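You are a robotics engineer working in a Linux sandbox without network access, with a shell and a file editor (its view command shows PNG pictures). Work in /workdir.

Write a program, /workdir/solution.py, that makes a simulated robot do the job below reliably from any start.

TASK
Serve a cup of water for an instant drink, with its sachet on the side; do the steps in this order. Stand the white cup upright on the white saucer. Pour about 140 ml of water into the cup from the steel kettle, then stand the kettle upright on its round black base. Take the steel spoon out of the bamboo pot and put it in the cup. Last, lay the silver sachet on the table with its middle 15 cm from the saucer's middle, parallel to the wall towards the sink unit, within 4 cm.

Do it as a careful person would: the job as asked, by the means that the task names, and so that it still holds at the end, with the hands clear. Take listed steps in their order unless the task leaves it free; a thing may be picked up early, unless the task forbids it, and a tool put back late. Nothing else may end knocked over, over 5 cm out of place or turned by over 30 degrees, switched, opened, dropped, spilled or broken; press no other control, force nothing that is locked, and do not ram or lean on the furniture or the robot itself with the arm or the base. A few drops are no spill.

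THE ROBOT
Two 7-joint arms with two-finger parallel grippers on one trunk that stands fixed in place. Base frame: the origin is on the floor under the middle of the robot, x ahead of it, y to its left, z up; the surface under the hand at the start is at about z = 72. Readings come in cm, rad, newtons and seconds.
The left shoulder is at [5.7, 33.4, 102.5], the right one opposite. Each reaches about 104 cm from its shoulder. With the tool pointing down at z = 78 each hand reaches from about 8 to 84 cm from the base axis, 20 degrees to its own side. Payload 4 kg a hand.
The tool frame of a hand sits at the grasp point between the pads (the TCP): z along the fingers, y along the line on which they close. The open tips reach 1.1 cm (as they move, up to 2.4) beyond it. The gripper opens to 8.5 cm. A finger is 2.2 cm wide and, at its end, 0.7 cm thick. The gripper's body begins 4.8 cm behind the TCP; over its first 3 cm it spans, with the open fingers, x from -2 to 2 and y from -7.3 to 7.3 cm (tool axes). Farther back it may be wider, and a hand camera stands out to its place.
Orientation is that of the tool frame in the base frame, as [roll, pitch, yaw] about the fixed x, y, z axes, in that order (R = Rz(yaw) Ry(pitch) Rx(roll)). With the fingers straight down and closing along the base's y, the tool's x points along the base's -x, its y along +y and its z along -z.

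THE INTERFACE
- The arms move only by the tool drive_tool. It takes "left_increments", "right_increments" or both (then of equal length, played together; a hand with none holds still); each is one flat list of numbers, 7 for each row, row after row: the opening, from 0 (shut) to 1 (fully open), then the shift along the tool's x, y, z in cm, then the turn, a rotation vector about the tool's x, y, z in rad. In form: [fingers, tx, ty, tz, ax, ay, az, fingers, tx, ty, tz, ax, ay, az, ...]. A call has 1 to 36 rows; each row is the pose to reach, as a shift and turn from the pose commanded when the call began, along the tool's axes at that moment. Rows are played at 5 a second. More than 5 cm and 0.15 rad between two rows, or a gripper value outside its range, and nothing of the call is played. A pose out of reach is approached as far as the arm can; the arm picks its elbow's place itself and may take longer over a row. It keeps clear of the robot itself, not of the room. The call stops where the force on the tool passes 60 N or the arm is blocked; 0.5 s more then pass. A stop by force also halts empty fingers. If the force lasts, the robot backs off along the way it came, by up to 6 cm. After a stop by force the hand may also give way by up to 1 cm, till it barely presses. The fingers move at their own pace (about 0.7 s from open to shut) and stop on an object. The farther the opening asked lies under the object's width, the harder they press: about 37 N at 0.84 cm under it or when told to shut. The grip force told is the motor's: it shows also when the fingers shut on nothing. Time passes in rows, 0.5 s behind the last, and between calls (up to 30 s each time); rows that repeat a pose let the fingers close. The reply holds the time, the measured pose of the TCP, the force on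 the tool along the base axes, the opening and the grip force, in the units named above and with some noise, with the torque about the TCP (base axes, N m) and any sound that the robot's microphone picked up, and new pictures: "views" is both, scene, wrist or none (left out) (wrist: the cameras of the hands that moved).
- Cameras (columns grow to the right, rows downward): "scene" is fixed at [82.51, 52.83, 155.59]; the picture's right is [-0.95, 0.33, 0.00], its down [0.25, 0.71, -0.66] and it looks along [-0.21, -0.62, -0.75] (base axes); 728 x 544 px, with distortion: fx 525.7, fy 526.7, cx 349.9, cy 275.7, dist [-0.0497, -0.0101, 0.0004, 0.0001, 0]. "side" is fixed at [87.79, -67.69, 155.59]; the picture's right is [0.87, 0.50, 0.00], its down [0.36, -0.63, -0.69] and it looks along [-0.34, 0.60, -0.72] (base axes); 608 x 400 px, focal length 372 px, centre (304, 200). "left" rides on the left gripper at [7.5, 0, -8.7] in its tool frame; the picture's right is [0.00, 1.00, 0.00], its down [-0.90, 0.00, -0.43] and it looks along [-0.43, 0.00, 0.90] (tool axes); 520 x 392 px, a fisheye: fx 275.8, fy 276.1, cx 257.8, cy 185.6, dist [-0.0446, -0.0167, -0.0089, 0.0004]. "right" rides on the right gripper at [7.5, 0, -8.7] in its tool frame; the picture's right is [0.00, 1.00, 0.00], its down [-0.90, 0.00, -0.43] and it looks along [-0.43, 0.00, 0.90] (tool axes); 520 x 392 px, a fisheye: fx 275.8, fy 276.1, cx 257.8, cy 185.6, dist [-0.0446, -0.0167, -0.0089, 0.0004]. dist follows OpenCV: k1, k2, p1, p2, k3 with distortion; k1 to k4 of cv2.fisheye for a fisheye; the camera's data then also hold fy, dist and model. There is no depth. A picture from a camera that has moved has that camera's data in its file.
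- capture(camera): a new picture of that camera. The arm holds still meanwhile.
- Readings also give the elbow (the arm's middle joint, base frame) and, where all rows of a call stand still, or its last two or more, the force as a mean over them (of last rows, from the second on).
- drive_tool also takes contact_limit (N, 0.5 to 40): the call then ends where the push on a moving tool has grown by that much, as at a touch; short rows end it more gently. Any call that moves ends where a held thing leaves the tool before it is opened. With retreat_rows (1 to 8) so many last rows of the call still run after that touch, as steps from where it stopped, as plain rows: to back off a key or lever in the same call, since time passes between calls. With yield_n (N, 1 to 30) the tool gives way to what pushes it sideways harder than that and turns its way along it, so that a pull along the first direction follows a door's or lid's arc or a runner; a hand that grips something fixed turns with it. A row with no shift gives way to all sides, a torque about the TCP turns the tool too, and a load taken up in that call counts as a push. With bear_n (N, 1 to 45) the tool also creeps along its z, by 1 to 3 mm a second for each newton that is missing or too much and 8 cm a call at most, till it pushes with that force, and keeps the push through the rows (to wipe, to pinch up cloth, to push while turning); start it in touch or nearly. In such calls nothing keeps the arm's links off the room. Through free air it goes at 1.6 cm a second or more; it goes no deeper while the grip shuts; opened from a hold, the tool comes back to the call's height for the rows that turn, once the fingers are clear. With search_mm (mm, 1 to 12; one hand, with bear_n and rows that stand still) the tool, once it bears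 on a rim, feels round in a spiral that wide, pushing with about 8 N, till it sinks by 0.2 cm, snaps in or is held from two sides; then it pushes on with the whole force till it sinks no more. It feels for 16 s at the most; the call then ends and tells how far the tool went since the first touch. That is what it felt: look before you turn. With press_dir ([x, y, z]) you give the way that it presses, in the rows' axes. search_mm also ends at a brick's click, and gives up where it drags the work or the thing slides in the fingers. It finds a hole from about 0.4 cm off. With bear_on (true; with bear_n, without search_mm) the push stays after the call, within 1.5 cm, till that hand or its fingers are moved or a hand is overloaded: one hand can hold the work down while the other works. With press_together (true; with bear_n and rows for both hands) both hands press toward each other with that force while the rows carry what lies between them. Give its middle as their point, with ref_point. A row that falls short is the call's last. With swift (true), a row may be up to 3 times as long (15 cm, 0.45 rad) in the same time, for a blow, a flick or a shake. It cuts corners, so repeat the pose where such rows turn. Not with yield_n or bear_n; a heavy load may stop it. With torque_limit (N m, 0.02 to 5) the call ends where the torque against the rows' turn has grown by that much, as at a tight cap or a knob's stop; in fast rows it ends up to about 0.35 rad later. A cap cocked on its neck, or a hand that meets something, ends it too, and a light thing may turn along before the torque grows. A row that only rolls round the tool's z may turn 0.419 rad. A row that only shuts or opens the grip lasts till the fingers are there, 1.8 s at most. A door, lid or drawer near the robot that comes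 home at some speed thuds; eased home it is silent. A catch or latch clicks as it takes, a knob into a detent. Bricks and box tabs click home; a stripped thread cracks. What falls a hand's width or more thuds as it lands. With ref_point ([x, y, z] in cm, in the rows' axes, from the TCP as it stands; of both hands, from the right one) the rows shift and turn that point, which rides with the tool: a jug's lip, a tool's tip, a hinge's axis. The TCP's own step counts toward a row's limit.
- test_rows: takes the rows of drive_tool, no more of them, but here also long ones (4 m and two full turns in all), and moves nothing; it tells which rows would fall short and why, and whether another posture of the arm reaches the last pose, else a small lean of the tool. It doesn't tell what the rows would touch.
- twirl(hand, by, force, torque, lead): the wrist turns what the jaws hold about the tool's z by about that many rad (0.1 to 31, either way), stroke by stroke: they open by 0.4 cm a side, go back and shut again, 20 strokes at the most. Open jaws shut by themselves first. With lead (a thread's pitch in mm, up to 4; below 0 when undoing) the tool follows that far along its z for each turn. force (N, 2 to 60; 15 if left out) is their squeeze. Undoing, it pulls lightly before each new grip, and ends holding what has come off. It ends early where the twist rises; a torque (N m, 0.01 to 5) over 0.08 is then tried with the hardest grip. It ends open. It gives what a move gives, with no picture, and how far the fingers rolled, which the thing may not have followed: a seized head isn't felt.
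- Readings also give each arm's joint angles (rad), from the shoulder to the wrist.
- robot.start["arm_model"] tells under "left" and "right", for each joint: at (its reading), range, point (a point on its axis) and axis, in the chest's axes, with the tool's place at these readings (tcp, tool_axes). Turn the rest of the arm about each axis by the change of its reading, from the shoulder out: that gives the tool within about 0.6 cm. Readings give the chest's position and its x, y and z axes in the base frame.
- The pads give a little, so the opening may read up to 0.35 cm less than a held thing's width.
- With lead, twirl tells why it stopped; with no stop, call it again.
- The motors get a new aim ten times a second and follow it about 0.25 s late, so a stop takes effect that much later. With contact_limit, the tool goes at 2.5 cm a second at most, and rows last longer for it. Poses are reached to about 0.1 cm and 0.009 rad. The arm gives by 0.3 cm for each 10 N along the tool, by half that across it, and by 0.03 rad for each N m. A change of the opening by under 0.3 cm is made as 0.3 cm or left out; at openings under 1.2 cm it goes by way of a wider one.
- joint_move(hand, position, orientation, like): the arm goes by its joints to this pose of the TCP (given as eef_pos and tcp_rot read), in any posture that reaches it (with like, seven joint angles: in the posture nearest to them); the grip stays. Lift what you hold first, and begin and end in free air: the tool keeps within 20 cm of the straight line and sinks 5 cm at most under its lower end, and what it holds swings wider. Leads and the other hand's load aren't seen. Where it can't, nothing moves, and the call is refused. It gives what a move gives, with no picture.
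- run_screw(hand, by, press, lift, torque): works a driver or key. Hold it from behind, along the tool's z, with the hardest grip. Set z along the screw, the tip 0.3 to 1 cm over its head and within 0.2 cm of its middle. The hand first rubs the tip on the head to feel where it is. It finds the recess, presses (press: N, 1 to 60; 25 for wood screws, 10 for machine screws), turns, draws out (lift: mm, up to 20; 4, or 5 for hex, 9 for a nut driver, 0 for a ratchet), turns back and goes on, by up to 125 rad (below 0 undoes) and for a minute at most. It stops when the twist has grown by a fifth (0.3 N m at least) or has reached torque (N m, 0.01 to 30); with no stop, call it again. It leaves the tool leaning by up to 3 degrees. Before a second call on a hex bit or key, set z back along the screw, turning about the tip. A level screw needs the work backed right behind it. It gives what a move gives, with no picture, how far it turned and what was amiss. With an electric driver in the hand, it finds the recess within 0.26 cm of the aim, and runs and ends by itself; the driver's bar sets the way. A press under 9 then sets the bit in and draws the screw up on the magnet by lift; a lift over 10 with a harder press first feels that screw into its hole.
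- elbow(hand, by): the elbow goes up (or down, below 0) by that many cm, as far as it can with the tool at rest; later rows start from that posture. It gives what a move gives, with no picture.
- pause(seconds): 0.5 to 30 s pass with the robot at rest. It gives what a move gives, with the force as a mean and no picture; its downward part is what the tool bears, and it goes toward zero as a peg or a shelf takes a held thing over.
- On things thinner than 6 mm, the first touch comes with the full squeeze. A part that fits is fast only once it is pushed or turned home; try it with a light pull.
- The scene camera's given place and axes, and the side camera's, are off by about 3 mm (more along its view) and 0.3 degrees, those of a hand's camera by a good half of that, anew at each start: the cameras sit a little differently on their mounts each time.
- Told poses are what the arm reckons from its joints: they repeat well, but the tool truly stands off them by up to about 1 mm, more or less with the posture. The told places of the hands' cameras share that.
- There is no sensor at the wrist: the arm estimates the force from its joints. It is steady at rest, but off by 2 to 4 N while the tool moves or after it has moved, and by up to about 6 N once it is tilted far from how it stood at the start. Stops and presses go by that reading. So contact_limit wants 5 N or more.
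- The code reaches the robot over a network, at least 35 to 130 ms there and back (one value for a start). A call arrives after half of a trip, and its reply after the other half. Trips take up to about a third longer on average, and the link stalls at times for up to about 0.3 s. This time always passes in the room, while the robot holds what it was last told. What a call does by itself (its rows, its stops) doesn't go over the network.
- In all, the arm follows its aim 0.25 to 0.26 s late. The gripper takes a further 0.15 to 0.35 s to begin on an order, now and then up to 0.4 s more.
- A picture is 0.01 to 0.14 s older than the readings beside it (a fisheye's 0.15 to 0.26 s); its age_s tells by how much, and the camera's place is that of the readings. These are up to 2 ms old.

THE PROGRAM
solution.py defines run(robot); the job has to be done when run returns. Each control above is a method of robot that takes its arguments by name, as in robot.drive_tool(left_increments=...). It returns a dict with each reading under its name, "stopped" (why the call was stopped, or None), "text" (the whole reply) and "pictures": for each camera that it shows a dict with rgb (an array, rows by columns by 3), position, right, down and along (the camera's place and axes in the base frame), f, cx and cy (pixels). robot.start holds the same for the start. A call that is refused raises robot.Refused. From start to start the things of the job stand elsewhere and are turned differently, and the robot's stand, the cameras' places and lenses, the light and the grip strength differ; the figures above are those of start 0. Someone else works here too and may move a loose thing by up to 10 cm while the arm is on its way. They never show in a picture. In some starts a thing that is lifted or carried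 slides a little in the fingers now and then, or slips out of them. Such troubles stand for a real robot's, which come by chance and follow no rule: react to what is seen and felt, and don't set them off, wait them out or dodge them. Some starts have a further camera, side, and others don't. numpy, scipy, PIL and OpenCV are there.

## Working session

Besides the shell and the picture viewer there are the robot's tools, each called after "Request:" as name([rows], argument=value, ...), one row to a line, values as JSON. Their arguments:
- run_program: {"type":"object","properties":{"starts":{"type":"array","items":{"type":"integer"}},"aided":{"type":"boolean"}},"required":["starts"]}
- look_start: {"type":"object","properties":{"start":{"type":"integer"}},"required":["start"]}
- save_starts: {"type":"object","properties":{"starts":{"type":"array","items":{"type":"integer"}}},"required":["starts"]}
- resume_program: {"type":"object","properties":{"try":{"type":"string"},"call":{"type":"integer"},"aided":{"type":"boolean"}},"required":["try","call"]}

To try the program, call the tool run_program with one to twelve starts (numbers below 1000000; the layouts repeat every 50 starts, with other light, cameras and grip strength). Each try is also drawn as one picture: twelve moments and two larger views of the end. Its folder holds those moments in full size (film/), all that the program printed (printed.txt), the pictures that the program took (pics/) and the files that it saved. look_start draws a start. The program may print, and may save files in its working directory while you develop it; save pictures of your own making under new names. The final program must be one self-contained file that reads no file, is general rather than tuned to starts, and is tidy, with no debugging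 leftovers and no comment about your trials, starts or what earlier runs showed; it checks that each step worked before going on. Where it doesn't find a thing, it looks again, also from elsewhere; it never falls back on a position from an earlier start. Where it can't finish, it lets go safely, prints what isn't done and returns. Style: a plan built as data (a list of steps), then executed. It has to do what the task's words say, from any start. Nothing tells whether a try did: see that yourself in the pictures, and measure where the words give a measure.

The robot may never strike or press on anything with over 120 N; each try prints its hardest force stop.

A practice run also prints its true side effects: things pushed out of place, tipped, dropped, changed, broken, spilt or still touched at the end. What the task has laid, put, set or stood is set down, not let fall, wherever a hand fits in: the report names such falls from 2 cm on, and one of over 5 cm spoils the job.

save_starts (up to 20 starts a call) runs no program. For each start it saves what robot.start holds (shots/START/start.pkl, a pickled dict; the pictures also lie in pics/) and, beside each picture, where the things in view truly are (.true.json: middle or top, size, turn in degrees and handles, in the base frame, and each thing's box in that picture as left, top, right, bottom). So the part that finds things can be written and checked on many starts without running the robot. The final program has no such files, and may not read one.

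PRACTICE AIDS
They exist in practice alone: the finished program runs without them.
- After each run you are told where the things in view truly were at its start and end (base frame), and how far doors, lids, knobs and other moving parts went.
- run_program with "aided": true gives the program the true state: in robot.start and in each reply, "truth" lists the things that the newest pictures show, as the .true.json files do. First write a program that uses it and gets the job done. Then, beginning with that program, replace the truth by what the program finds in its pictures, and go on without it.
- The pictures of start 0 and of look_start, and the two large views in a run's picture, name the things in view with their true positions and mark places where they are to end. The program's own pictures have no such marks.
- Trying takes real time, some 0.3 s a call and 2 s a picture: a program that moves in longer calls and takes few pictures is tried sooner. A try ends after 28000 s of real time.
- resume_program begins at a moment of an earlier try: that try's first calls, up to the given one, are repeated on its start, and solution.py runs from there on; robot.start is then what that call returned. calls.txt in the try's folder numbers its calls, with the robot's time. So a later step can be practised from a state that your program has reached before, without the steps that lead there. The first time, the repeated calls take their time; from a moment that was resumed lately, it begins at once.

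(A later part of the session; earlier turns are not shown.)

```bash
cd /workdir && wc -l src/*.py dev/hook.py && cat dev/build.sh
```

```text
   85 src/a_geometry.py
  321 src/b_arms.py
  182 src/c_vision.py
  738 src/d_job.py
  138 dev/hook.py
 1464 total
#!/bin/bash
# dev/build.sh step step ...  -> aided development build
cd /workdir; cat src/[a-d]*.py dev/hook.py > solution.py
echo "np.set_printoptions(precision=2,suppress=True,linewidth=200)
def run(robot):
    dev_run(robot,'$*'.split())" >> solution.py
```

```bash
cd /workdir && cat src/a_geometry.py src/b_arms.py
```

```text
"""Serve a cup of water on its saucer, with a spoon in it and a drink sachet beside it.

Lengths are in cm and angles in rad. A pose is a pair (place, rotation matrix) in the base frame.
"""
from collections import namedtuple
from itertools import product

import cv2
import numpy as np
from scipy.spatial.transform import Rotation

TABLE = 72.0
TALLEST = 24.0  # nothing on the table stands higher
UP = np.array([0.0, 0.0, 1.0])
DEG = np.pi / 180


class Trouble(Exception):
    """A step could not go on as planned."""


# ---------------------------------------------------------------- geometry

def unit(v):
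    return np.asarray(v, float) / np.linalg.norm(v)


def toward(heading):
    return np.array([np.cos(heading), np.sin(heading), 0.0])


def heading_of(v):
    return np.arctan2(v[1], v[0])


def wrap(angle):
    return (angle + np.pi) % (2 * np.pi) - np.pi


def apart(a, b):
    return np.hypot(a[0] - b[0], a[1] - b[1])


def turn(vector):
    return Rotation.from_rotvec(vector).as_matrix()


def turn_vector(matrix):
    return Rotation.from_matrix(matrix).as_rotvec()


def frame(z, x):
    """The rotation with this z axis, and its x axis as near to x as it can be."""
    z = unit(z)
    x = unit(x - np.dot(x, z) * z)
    return np.column_stack([x, np.cross(z, x), z])


def compose(a, b):
    return a[0] + a[1] @ b[0], a[1] @ b[1]


def inverse(pose):
    return -pose[1].T @ pose[0], pose[1].T


def raised(pose, height):
    return pose[0] + height * UP, pose[1]


def backed(pose, length):
    return pose[0] - length * pose[1][:, 2], pose[1]


def steps_between(a, b, shift, angle):
    return max(1, int(np.ceil(max(np.linalg.norm(b[0] - a[0]) / shift,
                                  np.linalg.norm(turn_vector(a[1].T @ b[1])) / angle) - 1e-6)))


def between(a, b, count):
    """Even steps from pose a, which is left out, to pose b."""
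    parts = np.arange(1, count + 1)[:, None] / count
    return list(zip(a[0] + parts * (b[0] - a[0]), a[1] @ turn(parts * turn_vector(a[1].T @ b[1]))))


# ---------------------------------------------------------------- arms

OPEN = 8.5
CAMERA = (np.array([7.5, 0.0, -8.7]), frame([-0.43, 0.0, 0.903], np.array([1.0, 0.0, 0.0])))
# Balls (x, y, z, radius) round the gripper's body, its camera and the wrist, in the tool frame.
WRIST_BALLS = np.array([[0, 0, -7.5, 2.9], [0, 0, -11.5, 4.3], [0, 0, -16, 4.7], [0, 0, -21, 4.7],
                        [0, 0, -26, 4.9], [0, 0, -31, 5.3], [7.3, 0, -10.2, 2.7], [-5, 0, -11, 2.5],
                        [6, 2.2, -17.5, 2.6], [6, -2.2, -17.5, 2.6]])
# Upright cylinders (x, y, radius, top) round the robot's own stand.
STAND = [(0, 0, 4, 200), (6, 33, 5.5, 108), (6, -33, 5.5, 108)] + [(4, y, 13, 74) for y in range(-36, 37, 9)]
SHELF = (23, 133)  # how far the wall shelf stands out, and the height of its underside
EASY_TORQUE = 33  # N m; with a tenth more the shoulder gives way
HOME = np.array([-1.0, 0.4, -0.9, 1.55, 0.35, 1.4, 1.3])  # joint angles with the hand high and to its own side

Way = namedtuple('Way', 'cost poses label', defaults=[None])


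def fingertip(opening):
    """How far the fingers' ends reach beyond the TCP."""
    return 2.35 - 1.25 * (opening / OPEN) ** 2.5


def finger_balls(opening):
    half = opening / 2
    side = [[0, half + 0.4, 0.6, 1.2], [0, half + 0.8, -1.5, 1.4], [0, half + 1.4, -3.8, 1.7],
            [0, 3.6 + 0.35 * half, -6.5, 2.1]]
    return np.vstack([side, np.multiply(side, [1, -1, 1, 1])])


def gap_to(posts, centres, radii):
    """The least gap between upright cylinders (x, y, radius, top) and each set of balls."""
    x, y, radius, top = np.array(posts, float).T
    side, above = np.hypot(centres[..., :1] - x, centres[..., 1:2] - y) - radius, centres[..., 2:] - top
    gap = np.hypot(np.maximum(side, 0), np.maximum(above, 0)) + np.minimum(np.maximum(side, above), 0)
    return (gap - radii[:, None]).min((1, 2))


class Chain:
    """Kinematics of one arm, for many postures at once."""

    def __init__(self, start, name):
        model, chest = start['arm_model'][name], np.array(start['chest position'])
        self.zero = np.array(model['at'])
        self.points = np.array(model['point']) + chest
        self.axes = np.array([unit(axis) for axis in model['axis']])
        self.tcp = np.array(model['tcp']) + chest
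        self.tool = Rotation.from_matrix(np.transpose(model['tool_axes'])).as_matrix()
        self.low, self.high = np.array(model['range']).T
        self.low[[1, 3]] = -0.6, 0.25  # keep away from leaning back and from a straight elbow

    def forward(self, q):
        """Tool places and rotations, and the joints' points and axes."""
        rot, shift = np.tile(np.eye(3), (len(q), 1, 1)), np.zeros((len(q), 3))
        points, axes = np.empty((len(q), 7, 3)), np.empty((len(q), 7, 3))
        for i in range(7):
            points[:, i], axes[:, i] = rot @ self.points[i] + shift, rot @ self.axes[i]
            rot = rot @ turn(np.outer(q[:, i] - self.zero[i], self.axes[i]))
            shift = points[:, i] - rot @ self.points[i]
        return rot @ self.tcp + shift, rot @ self.tool, points, axes

    def approach(self, q, place, rot, rounds):
        """Least-motion steps toward a pose, as the arm's controller takes them; also the miss in cm."""
        for left in range(rounds, -1, -1):
            at, facing, points, axes = self.forward(q)
            error = np.hstack([(place - at) / 100, turn_vector(rot @ facing.transpose(0, 2, 1))])
            if not left:
                return q, np.linalg.norm(error * [100, 100, 100, 30, 30, 30], axis=1)
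            jac = np.concatenate([np.cross(axes, at[:, None] - points) / 100, axes], 2)
            for _ in range(2):
                gram = jac.transpose(0, 2, 1) @ jac + 2e-4 * np.eye(6)
                step = (jac @ np.linalg.solve(gram, error[..., None]))[..., 0]
                jac[((q <= self.low) & (step < 0)) | ((q >= self.high) & (step > 0))] = 0
            q = np.clip(q + step / np.maximum(1, np.abs(step).max(1, keepdims=True) / 0.4), self.low, self.high)

    def strain(self, q, weight):
        """The torque in N m on the shoulder from the arm itself and a weight (x, y, z, kg) in the tool frame."""
        at, facing, points, axes = self.forward(q)
        masses = [(1.92, points[:, 3]), (2.1, points[:, 5]), (1.07, at), (weight[3], at + facing @ weight[:3])]
        moment = sum(kilos * (place - points[:, 1]) for kilos, place in masses)
        return 0.0981 * np.abs(np.cross(moment, axes[:, 1])[:, 2])

    def balls(self, q, on_tool):
        """Centres and radii of balls round the arm (the upper arm's come first) and round on_tool."""
        at, facing, points, _ = self.forward(q)
        parts = np.linspace(0, 1, 5)[None, :, None]
        shoulder, elbow, wrist = (points[:, i, None] for i in (1, 3, 5))
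        links = [(shoulder + parts * (elbow - shoulder))[:, 2:], (elbow + parts * (wrist - elbow))[:, 1:4]]
        tool = at[:, None] + on_tool[:, :3] @ facing.transpose(0, 2, 1)
        return np.concatenate(links + [tool], 1), np.r_[[5.5] * 3, [5.0] * 3, on_tool[:, 3]]


class Hand:
    """One arm with its gripper and camera: plans ways through the room and drives along them."""

    def __init__(self, robot, name, readings, room):
        self.robot, self.name, self.readings, self.room = robot, name, readings, room
        self.chain = Chain(robot.start, name)
        self.random = np.random.default_rng(0)
        self.other = None
        self.load = np.zeros((0, 4))
        self.asked, self.aim, self.taken_at = OPEN, self.pose, None

    def read(self, what):
        return np.array(self.readings[f'{self.name}_{what}'], float)

    @property
    def pose(self):
        return self.read('eef_pos'), Rotation.from_euler('xyz', self.read('tcp_rot')).as_matrix()

    @property
    def joints(self):
        return self.read('joint angles')

    @property
    def opening(self):
        return float(self.read('opening'))

    def call(self, control, **arguments):
        try:
            reply = getattr(self.robot, control)(**arguments)
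        except self.robot.Refused as refusal:
            raise Trouble(f'{control} was refused: {refusal}') from None
        self.readings.update(reply)
        return reply

    def look(self):
        return Picture(self.call('capture', camera=self.name)['pictures'][self.name], self.pose, self.opening)

    def wait(self, seconds):
        self.call('pause', seconds=float(seconds))

    # planning

    def clearance(self, q, near=(), taken=None, opening=OPEN, load=None):
        """The least gap to the room and the rest of the robot.

        Fingers and load may touch the things named in near, and the thing named by taken is left out.
        """
        load = self.load if load is None else load
        centres, radii = self.chain.balls(q, np.vstack([WRIST_BALLS, finger_balls(opening), load]))
        body = 6 + len(WRIST_BALLS)
        gaps = [gap_to(STAND, centres[:, 3:], radii[3:]) - 1, self.room.gap(centres, radii, (taken, *near)),
                self.room.gap(centres[:, :body], radii[:body], [taken]),
                (centres[..., 2] - radii)[:, :body if near or taken else None].min(1) - self.room.floor]
        theirs, sizes = self.other.chain.balls(self.other.joints[None],
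                                               np.vstack([WRIST_BALLS, finger_balls(OPEN), self.other.load]))
        squares = (centres ** 2).sum(2)[..., None] + (theirs[0] ** 2).sum(1) - 2 * centres @ theirs[0].T
        gaps.append((np.sqrt(np.maximum(squares, 0)) - radii[:, None] - sizes).min((1, 2)) - 3)
        return np.min(gaps, 0)

    def rate(self, q, paths, burden=None, **room):
        """Follow paths (as many poses each) from the postures q: the cost of each, infinite if it can't be done.

        A burden is a pair: the index of a pose, and the weight that the arm has to hold up there.
        """
        counts = [max(steps_between(path[i], path[i + 1], 6, 0.25) for path in paths) for i in range(len(paths[0]) - 1)]
        fine = [[path[0]] + [pose for i, n in enumerate(counts) for pose in between(path[i], path[i + 1], n)]
                for path in paths]
        each = len(q) // len(paths)
        miss, strain, gap, margin, wrist = (np.full(len(q), value) for value in (0, 0, np.inf, np.inf, np.inf))
        for index, poses in enumerate(zip(*fine)):
            place, rot = (np.repeat(part, each, 0) for part in zip(*poses))
            q, error = self.chain.approach(q, place, rot, 3)
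            miss, gap = np.maximum(miss, error), np.minimum(gap, self.clearance(q, **room))
            margin = np.c_[margin, q - self.chain.low, self.chain.high - q].min(1)
            wrist = np.minimum(wrist, q[:, 5])
            if burden and index == np.cumsum([0] + counts)[burden[0]]:
                strain = self.chain.strain(q, burden[1])
        cost = (0.5 * np.maximum(0, 3 - gap) ** 2 + 25 * np.maximum(0, 0.3 - margin) ** 2
                + 6 * np.clip(0.5 - wrist, 0, 1) + 0.5 * np.maximum(0, strain - EASY_TORQUE) ** 2)
        return np.where((miss < 0.3) & (gap > 0.2), cost, np.inf)

    def rank(self, ways, **room):
        """Triples (cost, way, first posture) of the ways that the arm can follow, the best first."""
        ways = [way for way in ways if np.isfinite(way.cost)]
        if not ways:
            return []
        tries = max(6, 240 // len(ways))
        seeds = self.random.uniform([-1.6, 0.1, -2.0, 0.8, -1, 0.8, -2.7], [0.6, 1.8, 0.6, 2.0, 1, 1.8, 2.7], (len(ways), tries, 7))
        seeds[:, 0] = self.joints
        place, rot = (np.repeat(part, tries, 0) for part in zip(*(way.poses[0] for way in ways)))
        q = self.chain.approach(np.clip(seeds.reshape(-1, 7), self.chain.low, self.chain.high), place, rot, 25)[0]
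        cost = self.rate(q, [way.poses for way in ways], **room) + np.repeat([way.cost for way in ways], tries)
        cost += 0.25 * np.linalg.norm(q - self.joints, axis=1)
        return [(cost[i], ways[i // tries], q[i]) for i in np.argsort(cost) if np.isfinite(cost[i])]

    def route(self, goal):
        """Postures that lead to the goal along clear straight lines in joint space, or None."""
        start = self.joints
        need = min(2.0, self.clearance(np.array([start, goal])).min() - 0.3)
        parts = np.linspace(0, 1, 16)[:, None]
        spread = self.random.normal(0, 1, (150, 7)) * self.random.uniform(0.1, 0.7, (150, 1))
        vias = np.clip((start + goal) / 2 + spread, self.chain.low + 0.1, self.chain.high - 0.1)
        vias = sorted(vias, key=lambda via: np.linalg.norm(via - start) + np.linalg.norm(goal - via))
        for via in [(start + goal) / 2] + vias:
            line = np.vstack([start + parts * (via - start), via + parts * (goal - via)])
            if self.clearance(line).min() > need:
                return [via, goal]
        return None

    def begin(self, ways, **room):
        """Go by the joints to the first pose of the best way, and return that way."""
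        for _, way, q in self.rank(ways, **room)[:6]:
            route = self.route(q)
            if route:
                self.travel(route)
                self.follow([way.poses[0]])
                return way
        raise Trouble(f'the {self.name} arm finds no clear way')

    def choose(self, ways, **room):
        """The best of the ways that lead on from the present pose."""
        costs = self.rate(np.tile(self.joints, (len(ways), 1)), [[self.aim] + way.poses for way in ways], **room)
        costs += [way.cost for way in ways]
        if not np.isfinite(costs.min()):
            raise Trouble(f'the {self.name} arm finds no clear way on')
        return ways[int(np.argmin(costs))]

    # moving

    def set_joints(self, q):
        place, rot = (part[0] for part in self.chain.forward(q[None])[:2])
        reply = self.call('joint_move', hand=self.name, position=place.tolist(), like=q.tolist(),
                          orientation=Rotation.from_matrix(rot).as_euler('xyz').tolist())
        self.aim = self.pose
        if reply['stopped']:
            raise Trouble(f'the {self.name} arm was stopped on its way')

    def travel(self, route):
        """Drive the tool along the route if the arm would keep near its postures, else move the joints themselves."""
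        ends = [self.joints] + route
        line = np.vstack([np.linspace(a, b, 2 + int(np.abs(b - a).max() / 0.05))[1:] for a, b in zip(ends, route)])
        poses, kept = list(zip(*self.chain.forward(line)[:2])), [self.aim]
        for pose, then in zip(poses, poses[1:]):
            if steps_between(kept[-1], then, 4.5, 0.14) > 1:
                kept.append(pose)
        kept = kept[1:] + poses[-1:]
        track = [(self.joints[None], [0])]
        for pose in kept:
            track.append(self.chain.approach(track[-1][0], *pose, 4))
        track, miss = (np.concatenate(part) for part in zip(*track))
        if (miss.max() < 0.5 and np.abs(track[-1] - route[-1]).max() < 0.7 and np.abs(np.diff(track, axis=0)).max() < 0.4
                and self.clearance(track).min() > min(1.5, self.clearance(line).min() - 0.3)):
            self.follow(kept, 4.6, 0.145)
            route = route[-1:]
        for goal in route:
            change = np.abs(goal - self.joints).max()
            if change > 0.15:
                for q in np.linspace(self.joints, goal, 2 + int(change))[1:]:
                    self.set_joints(q)

    def drive(self, rows, **options):
        """Play rows (pose, opening) in one call. Returns why it stopped, or None."""
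        to_tool, numbers = inverse(self.aim), []
        for pose, opening in rows:
            shift, rot = compose(to_tool, pose)
            numbers += [min(1.0, max(0.0, opening / OPEN)), *shift, *turn_vector(rot)]
        stopped = self.call('drive_tool', **{f'{self.name}_increments': [float(n) for n in numbers]}, **options)['stopped']
        self.aim, self.asked = rows[-1]
        if stopped or steps_between(self.aim, self.pose, 1.2, 0.15) > 1:
            self.aim = self.pose
            return stopped or 'fell short'
        return None

    def rows(self, poses, shift, angle, opening=None):
        opening = self.asked if opening is None else opening
        return [(pose, opening) for a, b in zip([self.aim] + poses, poses)
                for pose in between(a, b, steps_between(a, b, shift, angle))]

    def follow(self, poses, shift=3.0, angle=0.1, opening=None):
        """Move the tool through the poses, in steps of at most shift and angle."""
        rows = self.rows(poses, shift, angle, opening)
        for first in range(0, len(rows), 36):
            stopped = self.drive(rows[first:first + 36])
            if stopped:
                raise Trouble(f'{self.name} hand: {stopped}')

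    def feel(self, pose, shift, limit=6):
        """Move gently toward the pose, reckoned from where the tool truly is. True if something was touched."""
        self.aim = self.pose
        return bool(self.drive(self.rows([pose], shift, 0.04)[:36], contact_limit=limit))

    def enclose(self, pose):
        """Bring the open fingers round a thing."""
        if self.feel(pose, 0.8, 8) and np.linalg.norm(self.pose[0] - pose[0]) > 0.5:
            raise Trouble(f'the {self.name} fingers met something')

    def grip(self, opening):
        """Move the fingers alone. A stop halts them, so the order is then given once more."""
        if self.drive([(self.aim, opening)]):
            self.drive([(self.aim, opening)])

    def squeeze(self, opening, thinnest, thickest):
        self.grip(opening)
        if not thinnest < self.opening < thickest or self.read('gripper_force') < 2:
            raise Trouble(f'the {self.name} fingers closed to {self.opening:.1f} cm')
        self.taken_at = self.aim

    def release(self, opening):
        self.grip(opening)
        self.taken_at = None

    def let_go(self):
        """Put what the fingers still hold back where they took it, and draw the hand away."""
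        if self.taken_at and self.opening > 0.25 and self.read('gripper_force') > 1:
            lift = max(2.0, self.aim[0][2] - self.taken_at[0][2])
            self.follow([raised(self.aim, 1), raised(self.taken_at, lift + 1), raised(self.taken_at, 2)], 2)
            self.feel(self.taken_at, 0.3)
        self.release(min(OPEN, self.opening + 2))
        if self.aim[0][2] < TABLE + TALLEST:
            self.drive(self.rows([backed(self.aim, 7), raised(backed(self.aim, 7), 4)], 1.5, 0.1))

    def go_home(self):
        if np.abs(self.joints - HOME).max() < 0.2:
            return
        route = self.route(HOME)
        if not route:
            raise Trouble(f'the {self.name} arm finds no clear way home')
        self.travel(route)
```

```bash
cd /workdir && cat src/c_vision.py
```

```text
# ---------------------------------------------------------------- seeing

Thing = namedtuple('Thing', 'place heading', defaults=[0.0])  # the middle of its foot, and the way its x axis points
# Points in a thing's frame where a cue holds. With normals they lie on an outline, outside which it does not hold.
Part = namedtuple('Part', 'cue weight points normals', defaults=[None])

# Heights over the cup's foot, and its inner radius there.
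CUP_INSIDE = np.array([[0.7, 2.8], [1.2, 3.0], [1.5, 3.25], [2.0, 3.5], [3.0, 3.85], [4.5, 4.12], [6.0, 4.25]])
# Points along the middle of the kettle's handle.
HANDLE = np.array([[13.4, 0, 8.6], [13.8, 0, 10.4], [13.9, 0, 12.2], [13.8, 0, 14], [13.5, 0, 16], [12.6, 0, 17.9]])


def ring(centre, radii, heights, angles):
    """Points on circles about an upright axis: one row for each radius and height, one column for each angle."""
    radii, heights = np.broadcast_arrays(radii, heights)
    outward = np.stack([np.cos(angles), np.sin(angles), 0 * angles], -1)
    return centre + radii[:, None, None] * outward + heights[:, None, None] * UP


def circle(radius, height, count=24):
    outward = ring(0, [1.0], [0.0], np.arange(count) * 2 * np.pi / count)[0]
    return radius * outward + height * UP, outward


def sides(*corners, count=8):
    """Points and normals along a line through the corners on a thing's left side, and along its mirror image."""
    corners = np.array(corners, float)
    at = np.linspace(0, len(corners) - 1, 2 * count + 1)[1::2]
    steps = np.diff(corners, axis=0)[at.astype(int)]
    points, normals = corners[at.astype(int)] + steps * (at % 1)[:, None], np.cross(UP, steps)
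    normals /= np.linalg.norm(normals, axis=1, keepdims=True)
    return np.vstack([points, points * [1, -1, 1]]), np.vstack([normals, normals * [1, -1, 1]])


# How each thing looks from above, and the kettle's handle from the side.
LOOKS = {
    'saucer': [Part('pale', 4, *circle(7.4, 1.8)), Part('pale', 1, circle(3.5, 1, 8)[0])],
    'cup': [Part('pale', 4, *circle(4.8, 5.8)), Part('pale', 1, circle(2, 5, 8)[0]),
            Part('pale', 1.5, *sides([5.4, 0.6, 4.9], [7.1, 0.6, 4.9], count=3))],
    'inside of the cup': [Part('grey', 1, circle(2.5, 5.8, 16)[0])],
    'rim': [Part(cue, weight, circle(radius, 0, 48)[0] @ turn([0, 2.5 * DEG, 0]) + 5.9 * UP)  # it may lean a little
            for cue, weight, radius in (('light', 2, 4.45), ('shade', 1, 3.98), ('shade', 1, 4.92))],
    'kettle': [Part('black', 3, *circle(5.75, 20.3)), Part('black', 0.5, circle(3, 20.6, 8)[0]),
               Part('black', 3.5, *sides([7, 1.6, 20.6], [12.6, 1.6, 20.6], count=5)),
               Part('black', 1.5, *sides([-8, 0.4, 19.9], [-5.3, 2.6, 20.1], count=3))],
    'switch': [Part('red', 1, np.array([[11.25, 0, 22.2]]))],
    'handle': [Part('dark', 3, HANDLE), Part('bare', 2, HANDLE + [2.6, 0, 0.7])],
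    'base': [Part('black', 4, *circle(9.5, 1.5)), Part('black', 1, circle(4.5, 1.6, 8)[0])],
    'pot': [Part('dark', 4, *circle(3.55, 10)), Part('dark', 1, circle(1.5, 10, 8)[0])],
    'mug': [Part('green', 1, circle(3.2, height, 8)[0]) for height in (2, 5)] + [Part('pale', 2, *circle(3.85, 9.5))],
    'sachet': [Part('pale', 0.5, *circle(3.9, 0.5)), Part('pale', 1, circle(1.8, 0.8, 8)[0]),
               Part('pale', 4, *sides([-3.25, 0, 0.5], [-3.25, 4.1, 0.5], [0, 4.1, 0.5], [3.25, 4.1, 0.5],
                                      [3.25, 0, 0.5], count=12))],
    'leaning spoon': [Part('bare', 1, *sides([-2.8, 0.75, 1.0], [2.2, 0.3, 8.5])),
                      Part('grey', 1, *sides([5.2, 1.8, 12.8], [6.2, 1.4, 14.4], [6.8, 0, 15.1], count=4))],
    'spoon': [Part('grey', 1, *sides([-8.6, 0.7, 0.4], [2.6, 0.3, 1], count=10)),
              Part('grey', 1, *sides([3.2, 0.5, 1], [4.4, 1.5, 1], [6, 1.8, 1], [7.8, 1.3, 1], [8.8, 0, 1], count=8))],
    'stirring spoon': [Part('grey', 1, *sides([7.6, 0.55, 8.4], [11.6, 0.7, 11.1]))],
}
ROUND = ('saucer', 'base', 'pot', 'mug')


class Picture:
    """A hand camera's picture, and cues from -1 to 1 that tell the things from the wooden table."""

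    def __init__(self, data, tool, opening):
        self.data = data
        self.rgb = np.asarray(data['rgb'], np.float32)
        self.eye = np.array(data['position'], float)
        self.axes = np.array([data['right'], data['down'], data['along']], float)
        self.clear = self.beside_fingers(tool, opening)
        red, green, blue = np.moveaxis(cv2.GaussianBlur(self.rgb, (0, 0), 0.8) + 5, -1, 0)
        warm, tint, light = np.log(red / blue), np.log(green / red), red + green + blue
        lit = self.clear & (light > 0.6 * np.median(light[self.clear]))
        wood = lit & (warm > np.percentile(warm[lit], 80) - 0.2)
        warm, tint, light = warm - np.median(warm[wood]), tint - np.median(tint[wood]), light / np.median(light[wood])
        grey, bright = (-0.29 - warm) / 0.12, np.log(light / cv2.GaussianBlur(light, (0, 0), 5)) / 0.05
        cues = {'wood': np.minimum(-grey, (light - 0.3) / 0.1), 'grey': grey, 'light': bright, 'shade': -bright,
                'pale': np.minimum(np.minimum(grey, (light - 0.42) / 0.12), (0.3 - tint) / 0.08),
                'black': np.minimum(grey + 1, (0.55 - light) / 0.2), 'dark': (0.5 - light) / 0.15,
                'bare': (light - 0.2) / 0.1, 'green': np.minimum((tint - 0.35) / 0.1, (light - 0.2) / 0.1),
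                'red': np.minimum((-0.4 - tint) / 0.1, (light - 0.15) / 0.1)}
        self.cues = {name: (np.clip(cue, -1, 1) * self.clear).astype(np.float32) for name, cue in cues.items()}

    def beside_fingers(self, tool, opening):
        """The pixels that show the room, not the gripper or the lens's dark corners."""
        height, width = self.rgb.shape[:2]
        half, tip = opening / 2, 2.7 - 1.3 * opening / OPEN
        side = np.array([[2, 1, -4.2], [-1.3, half - 0.4, -2], [-1.3, half - 0.4, tip], [1.5, half - 0.4, tip],
                         [1.5, half + 1.4, tip], [1.8, half + 2.6, -1.5], [2.5, 8.5, -4.5]])
        line = self.project(tool[0] + np.vstack([side[::-1] * [1, -1, 1], side]) @ tool[1].T)
        clear = cv2.circle(np.zeros((height, width), np.uint8), (width // 2, height // 2), int(0.5 * width), 1, -1)
        return cv2.fillPoly(clear, [np.vstack([[0, height], line, [width, height]]).astype(np.int32)], 0) > 0

    def hide(self, points, cues=None):
        """Draw no conclusions from the part of the picture that these points span."""
        hull = cv2.convexHull(self.project(points).astype(np.int32))
        for name in cues or self.cues:
            cv2.fillConvexPoly(self.cues[name], hull, 0)

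    def project(self, points):
        x, y, z = np.moveaxis((points - self.eye) @ self.axes.T, -1, 0)
        aside = np.hypot(x, y) + 1e-9
        angle = np.minimum(np.arctan2(aside, z), 1.35)
        scale = angle * np.polyval([*self.data['dist'][::-1], 1], angle ** 2) / aside
        return np.stack([self.data['cx'] + self.data['f'] * x * scale, self.data['cy'] + self.data['fy'] * y * scale], -1)

    def sample(self, image, points):
        """The image's values at a two-dimensional array of points; 0 outside it."""
        return cv2.remap(image, self.project(points).astype(np.float32), None, cv2.INTER_LINEAR)

    def match(self, parts, places, headings, margin):
        """How well a thing at each of these places, so turned, agrees with the picture: from -1 to 1."""
        cos, sin = np.cos(headings)[:, None], np.sin(headings)[:, None]

        def mean(cue, points):
            x, y, z = points.T
            there = places[:, None] + np.stack([cos * x - sin * y, sin * x + cos * y, z + 0 * cos], -1)
            return self.sample(self.cues[cue], there).mean(1)

        scores = [mean(cue, points) if normals is None else
                  (mean(cue, points - margin * normals) - mean(cue, points + margin * normals)) / 2
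                  for cue, _, points, normals in parts]
        return np.average(scores, 0, [part.weight for part in parts])


def agreement(pictures, parts, places, headings, margin):
    return sum(np.maximum(picture.match(parts, places, headings, margin), 0) ** 3 for picture in pictures) ** (1 / 3)


def spread(shifts, angles):
    x, y, angle = (part.ravel() for part in np.meshgrid(shifts, shifts, angles))
    return np.c_[x, y, 0 * x], angle


def refine(pictures, look, guess):
    """The best match close to the guess, in ever finer steps: (thing, how well it agrees)."""
    (place, heading), steps = guess, np.arange(-3, 4)
    for step, margin, angle in ((0.45, 0.6, 0.09), (0.2, 0.35, 0.04), (0.07, 0.2, 0.012)):
        shifts, angles = spread(steps * step, [0] if look in ROUND else steps * angle)
        scores = agreement(pictures, LOOKS[look], place + shifts, heading + angles, margin)
        best = scores >= scores.max() - 0.004
        place, heading = place + shifts[best].mean(0), heading + angles[best].mean()
    return Thing(place, wrap(heading)), agreement(pictures, LOOKS[look], place[None], np.array([heading]), 0.45)[0]


def search(pictures, look, places):
    """The best match near any of these places, turned whichever way: (thing, how well it agrees)."""
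    parts, turns = LOOKS[look], np.zeros(1) if look in ROUND else np.arange(24) * 15 * DEG
    if 'spoon' not in look:  # the other things' first two parts are round, which narrows the places down quickly
        places = places[np.argsort(-agreement(pictures, parts[:2], places, np.zeros(len(places)), 1.0))[:40]]
    scores = np.array([agreement(pictures, parts, places, np.full(len(places), heading), 0.9) for heading in turns])
    found = []
    for _ in range(3):
        row, column = np.unravel_index(np.argmax(scores), scores.shape)
        found.append(refine(pictures, look, Thing(places[column], turns[row])))
        scores[np.ix_(np.abs(wrap(turns - turns[row])) < 0.6, np.linalg.norm(places - places[column], axis=1) < 3)] = 0
    return max(found, key=lambda match: match[1])


def table_span(pictures):
    """The x of the table's front edge and of the wall behind it."""
    xs, ys = np.arange(5, 135, 0.5), np.arange(-45, 40, 2.0)
    grid = np.stack(np.broadcast_arrays(xs[:, None], ys, TABLE), -1)
    wood = np.max([picture.sample(picture.cues['wood'], grid) for picture in pictures], 0)
    inside = np.cumsum((wood > 0.3).mean(1) - 0.35)
    wall = int(np.argmax(inside))
    return xs[np.argmin(inside[:wall + 1])], xs[wall]


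def water_in(picture, cup):
    """The millilitres in the cup, from the line round its far wall below which the wall looks less red."""
    heights = np.arange(CUP_INSIDE[0, 0], 5.75, 0.05)
    radii = np.interp(heights, *CUP_INSIDE.T)
    wall = ring(cup, radii, heights, heading_of(cup - picture.eye) + np.linspace(-1.1, 1.1, 60))
    redness = np.log(picture.sample(picture.rgb, wall) + 5) @ [1.05, -0.5, -0.5]
    rise = cv2.filter2D(redness.reshape(len(heights), -1, 5).mean(2), -1, np.r_[[-1] * 6, 0, [1] * 6][:, None] / 6)
    score = np.clip(rise, -0.02, 0.08).mean(1) * (heights > 1.4) * (heights < 5.4)
    line = int(np.argmax(score))
    return float(np.sum(np.pi * radii[:line + 1] ** 2) * 0.05) if score[line] > 0.021 else 0.0
```

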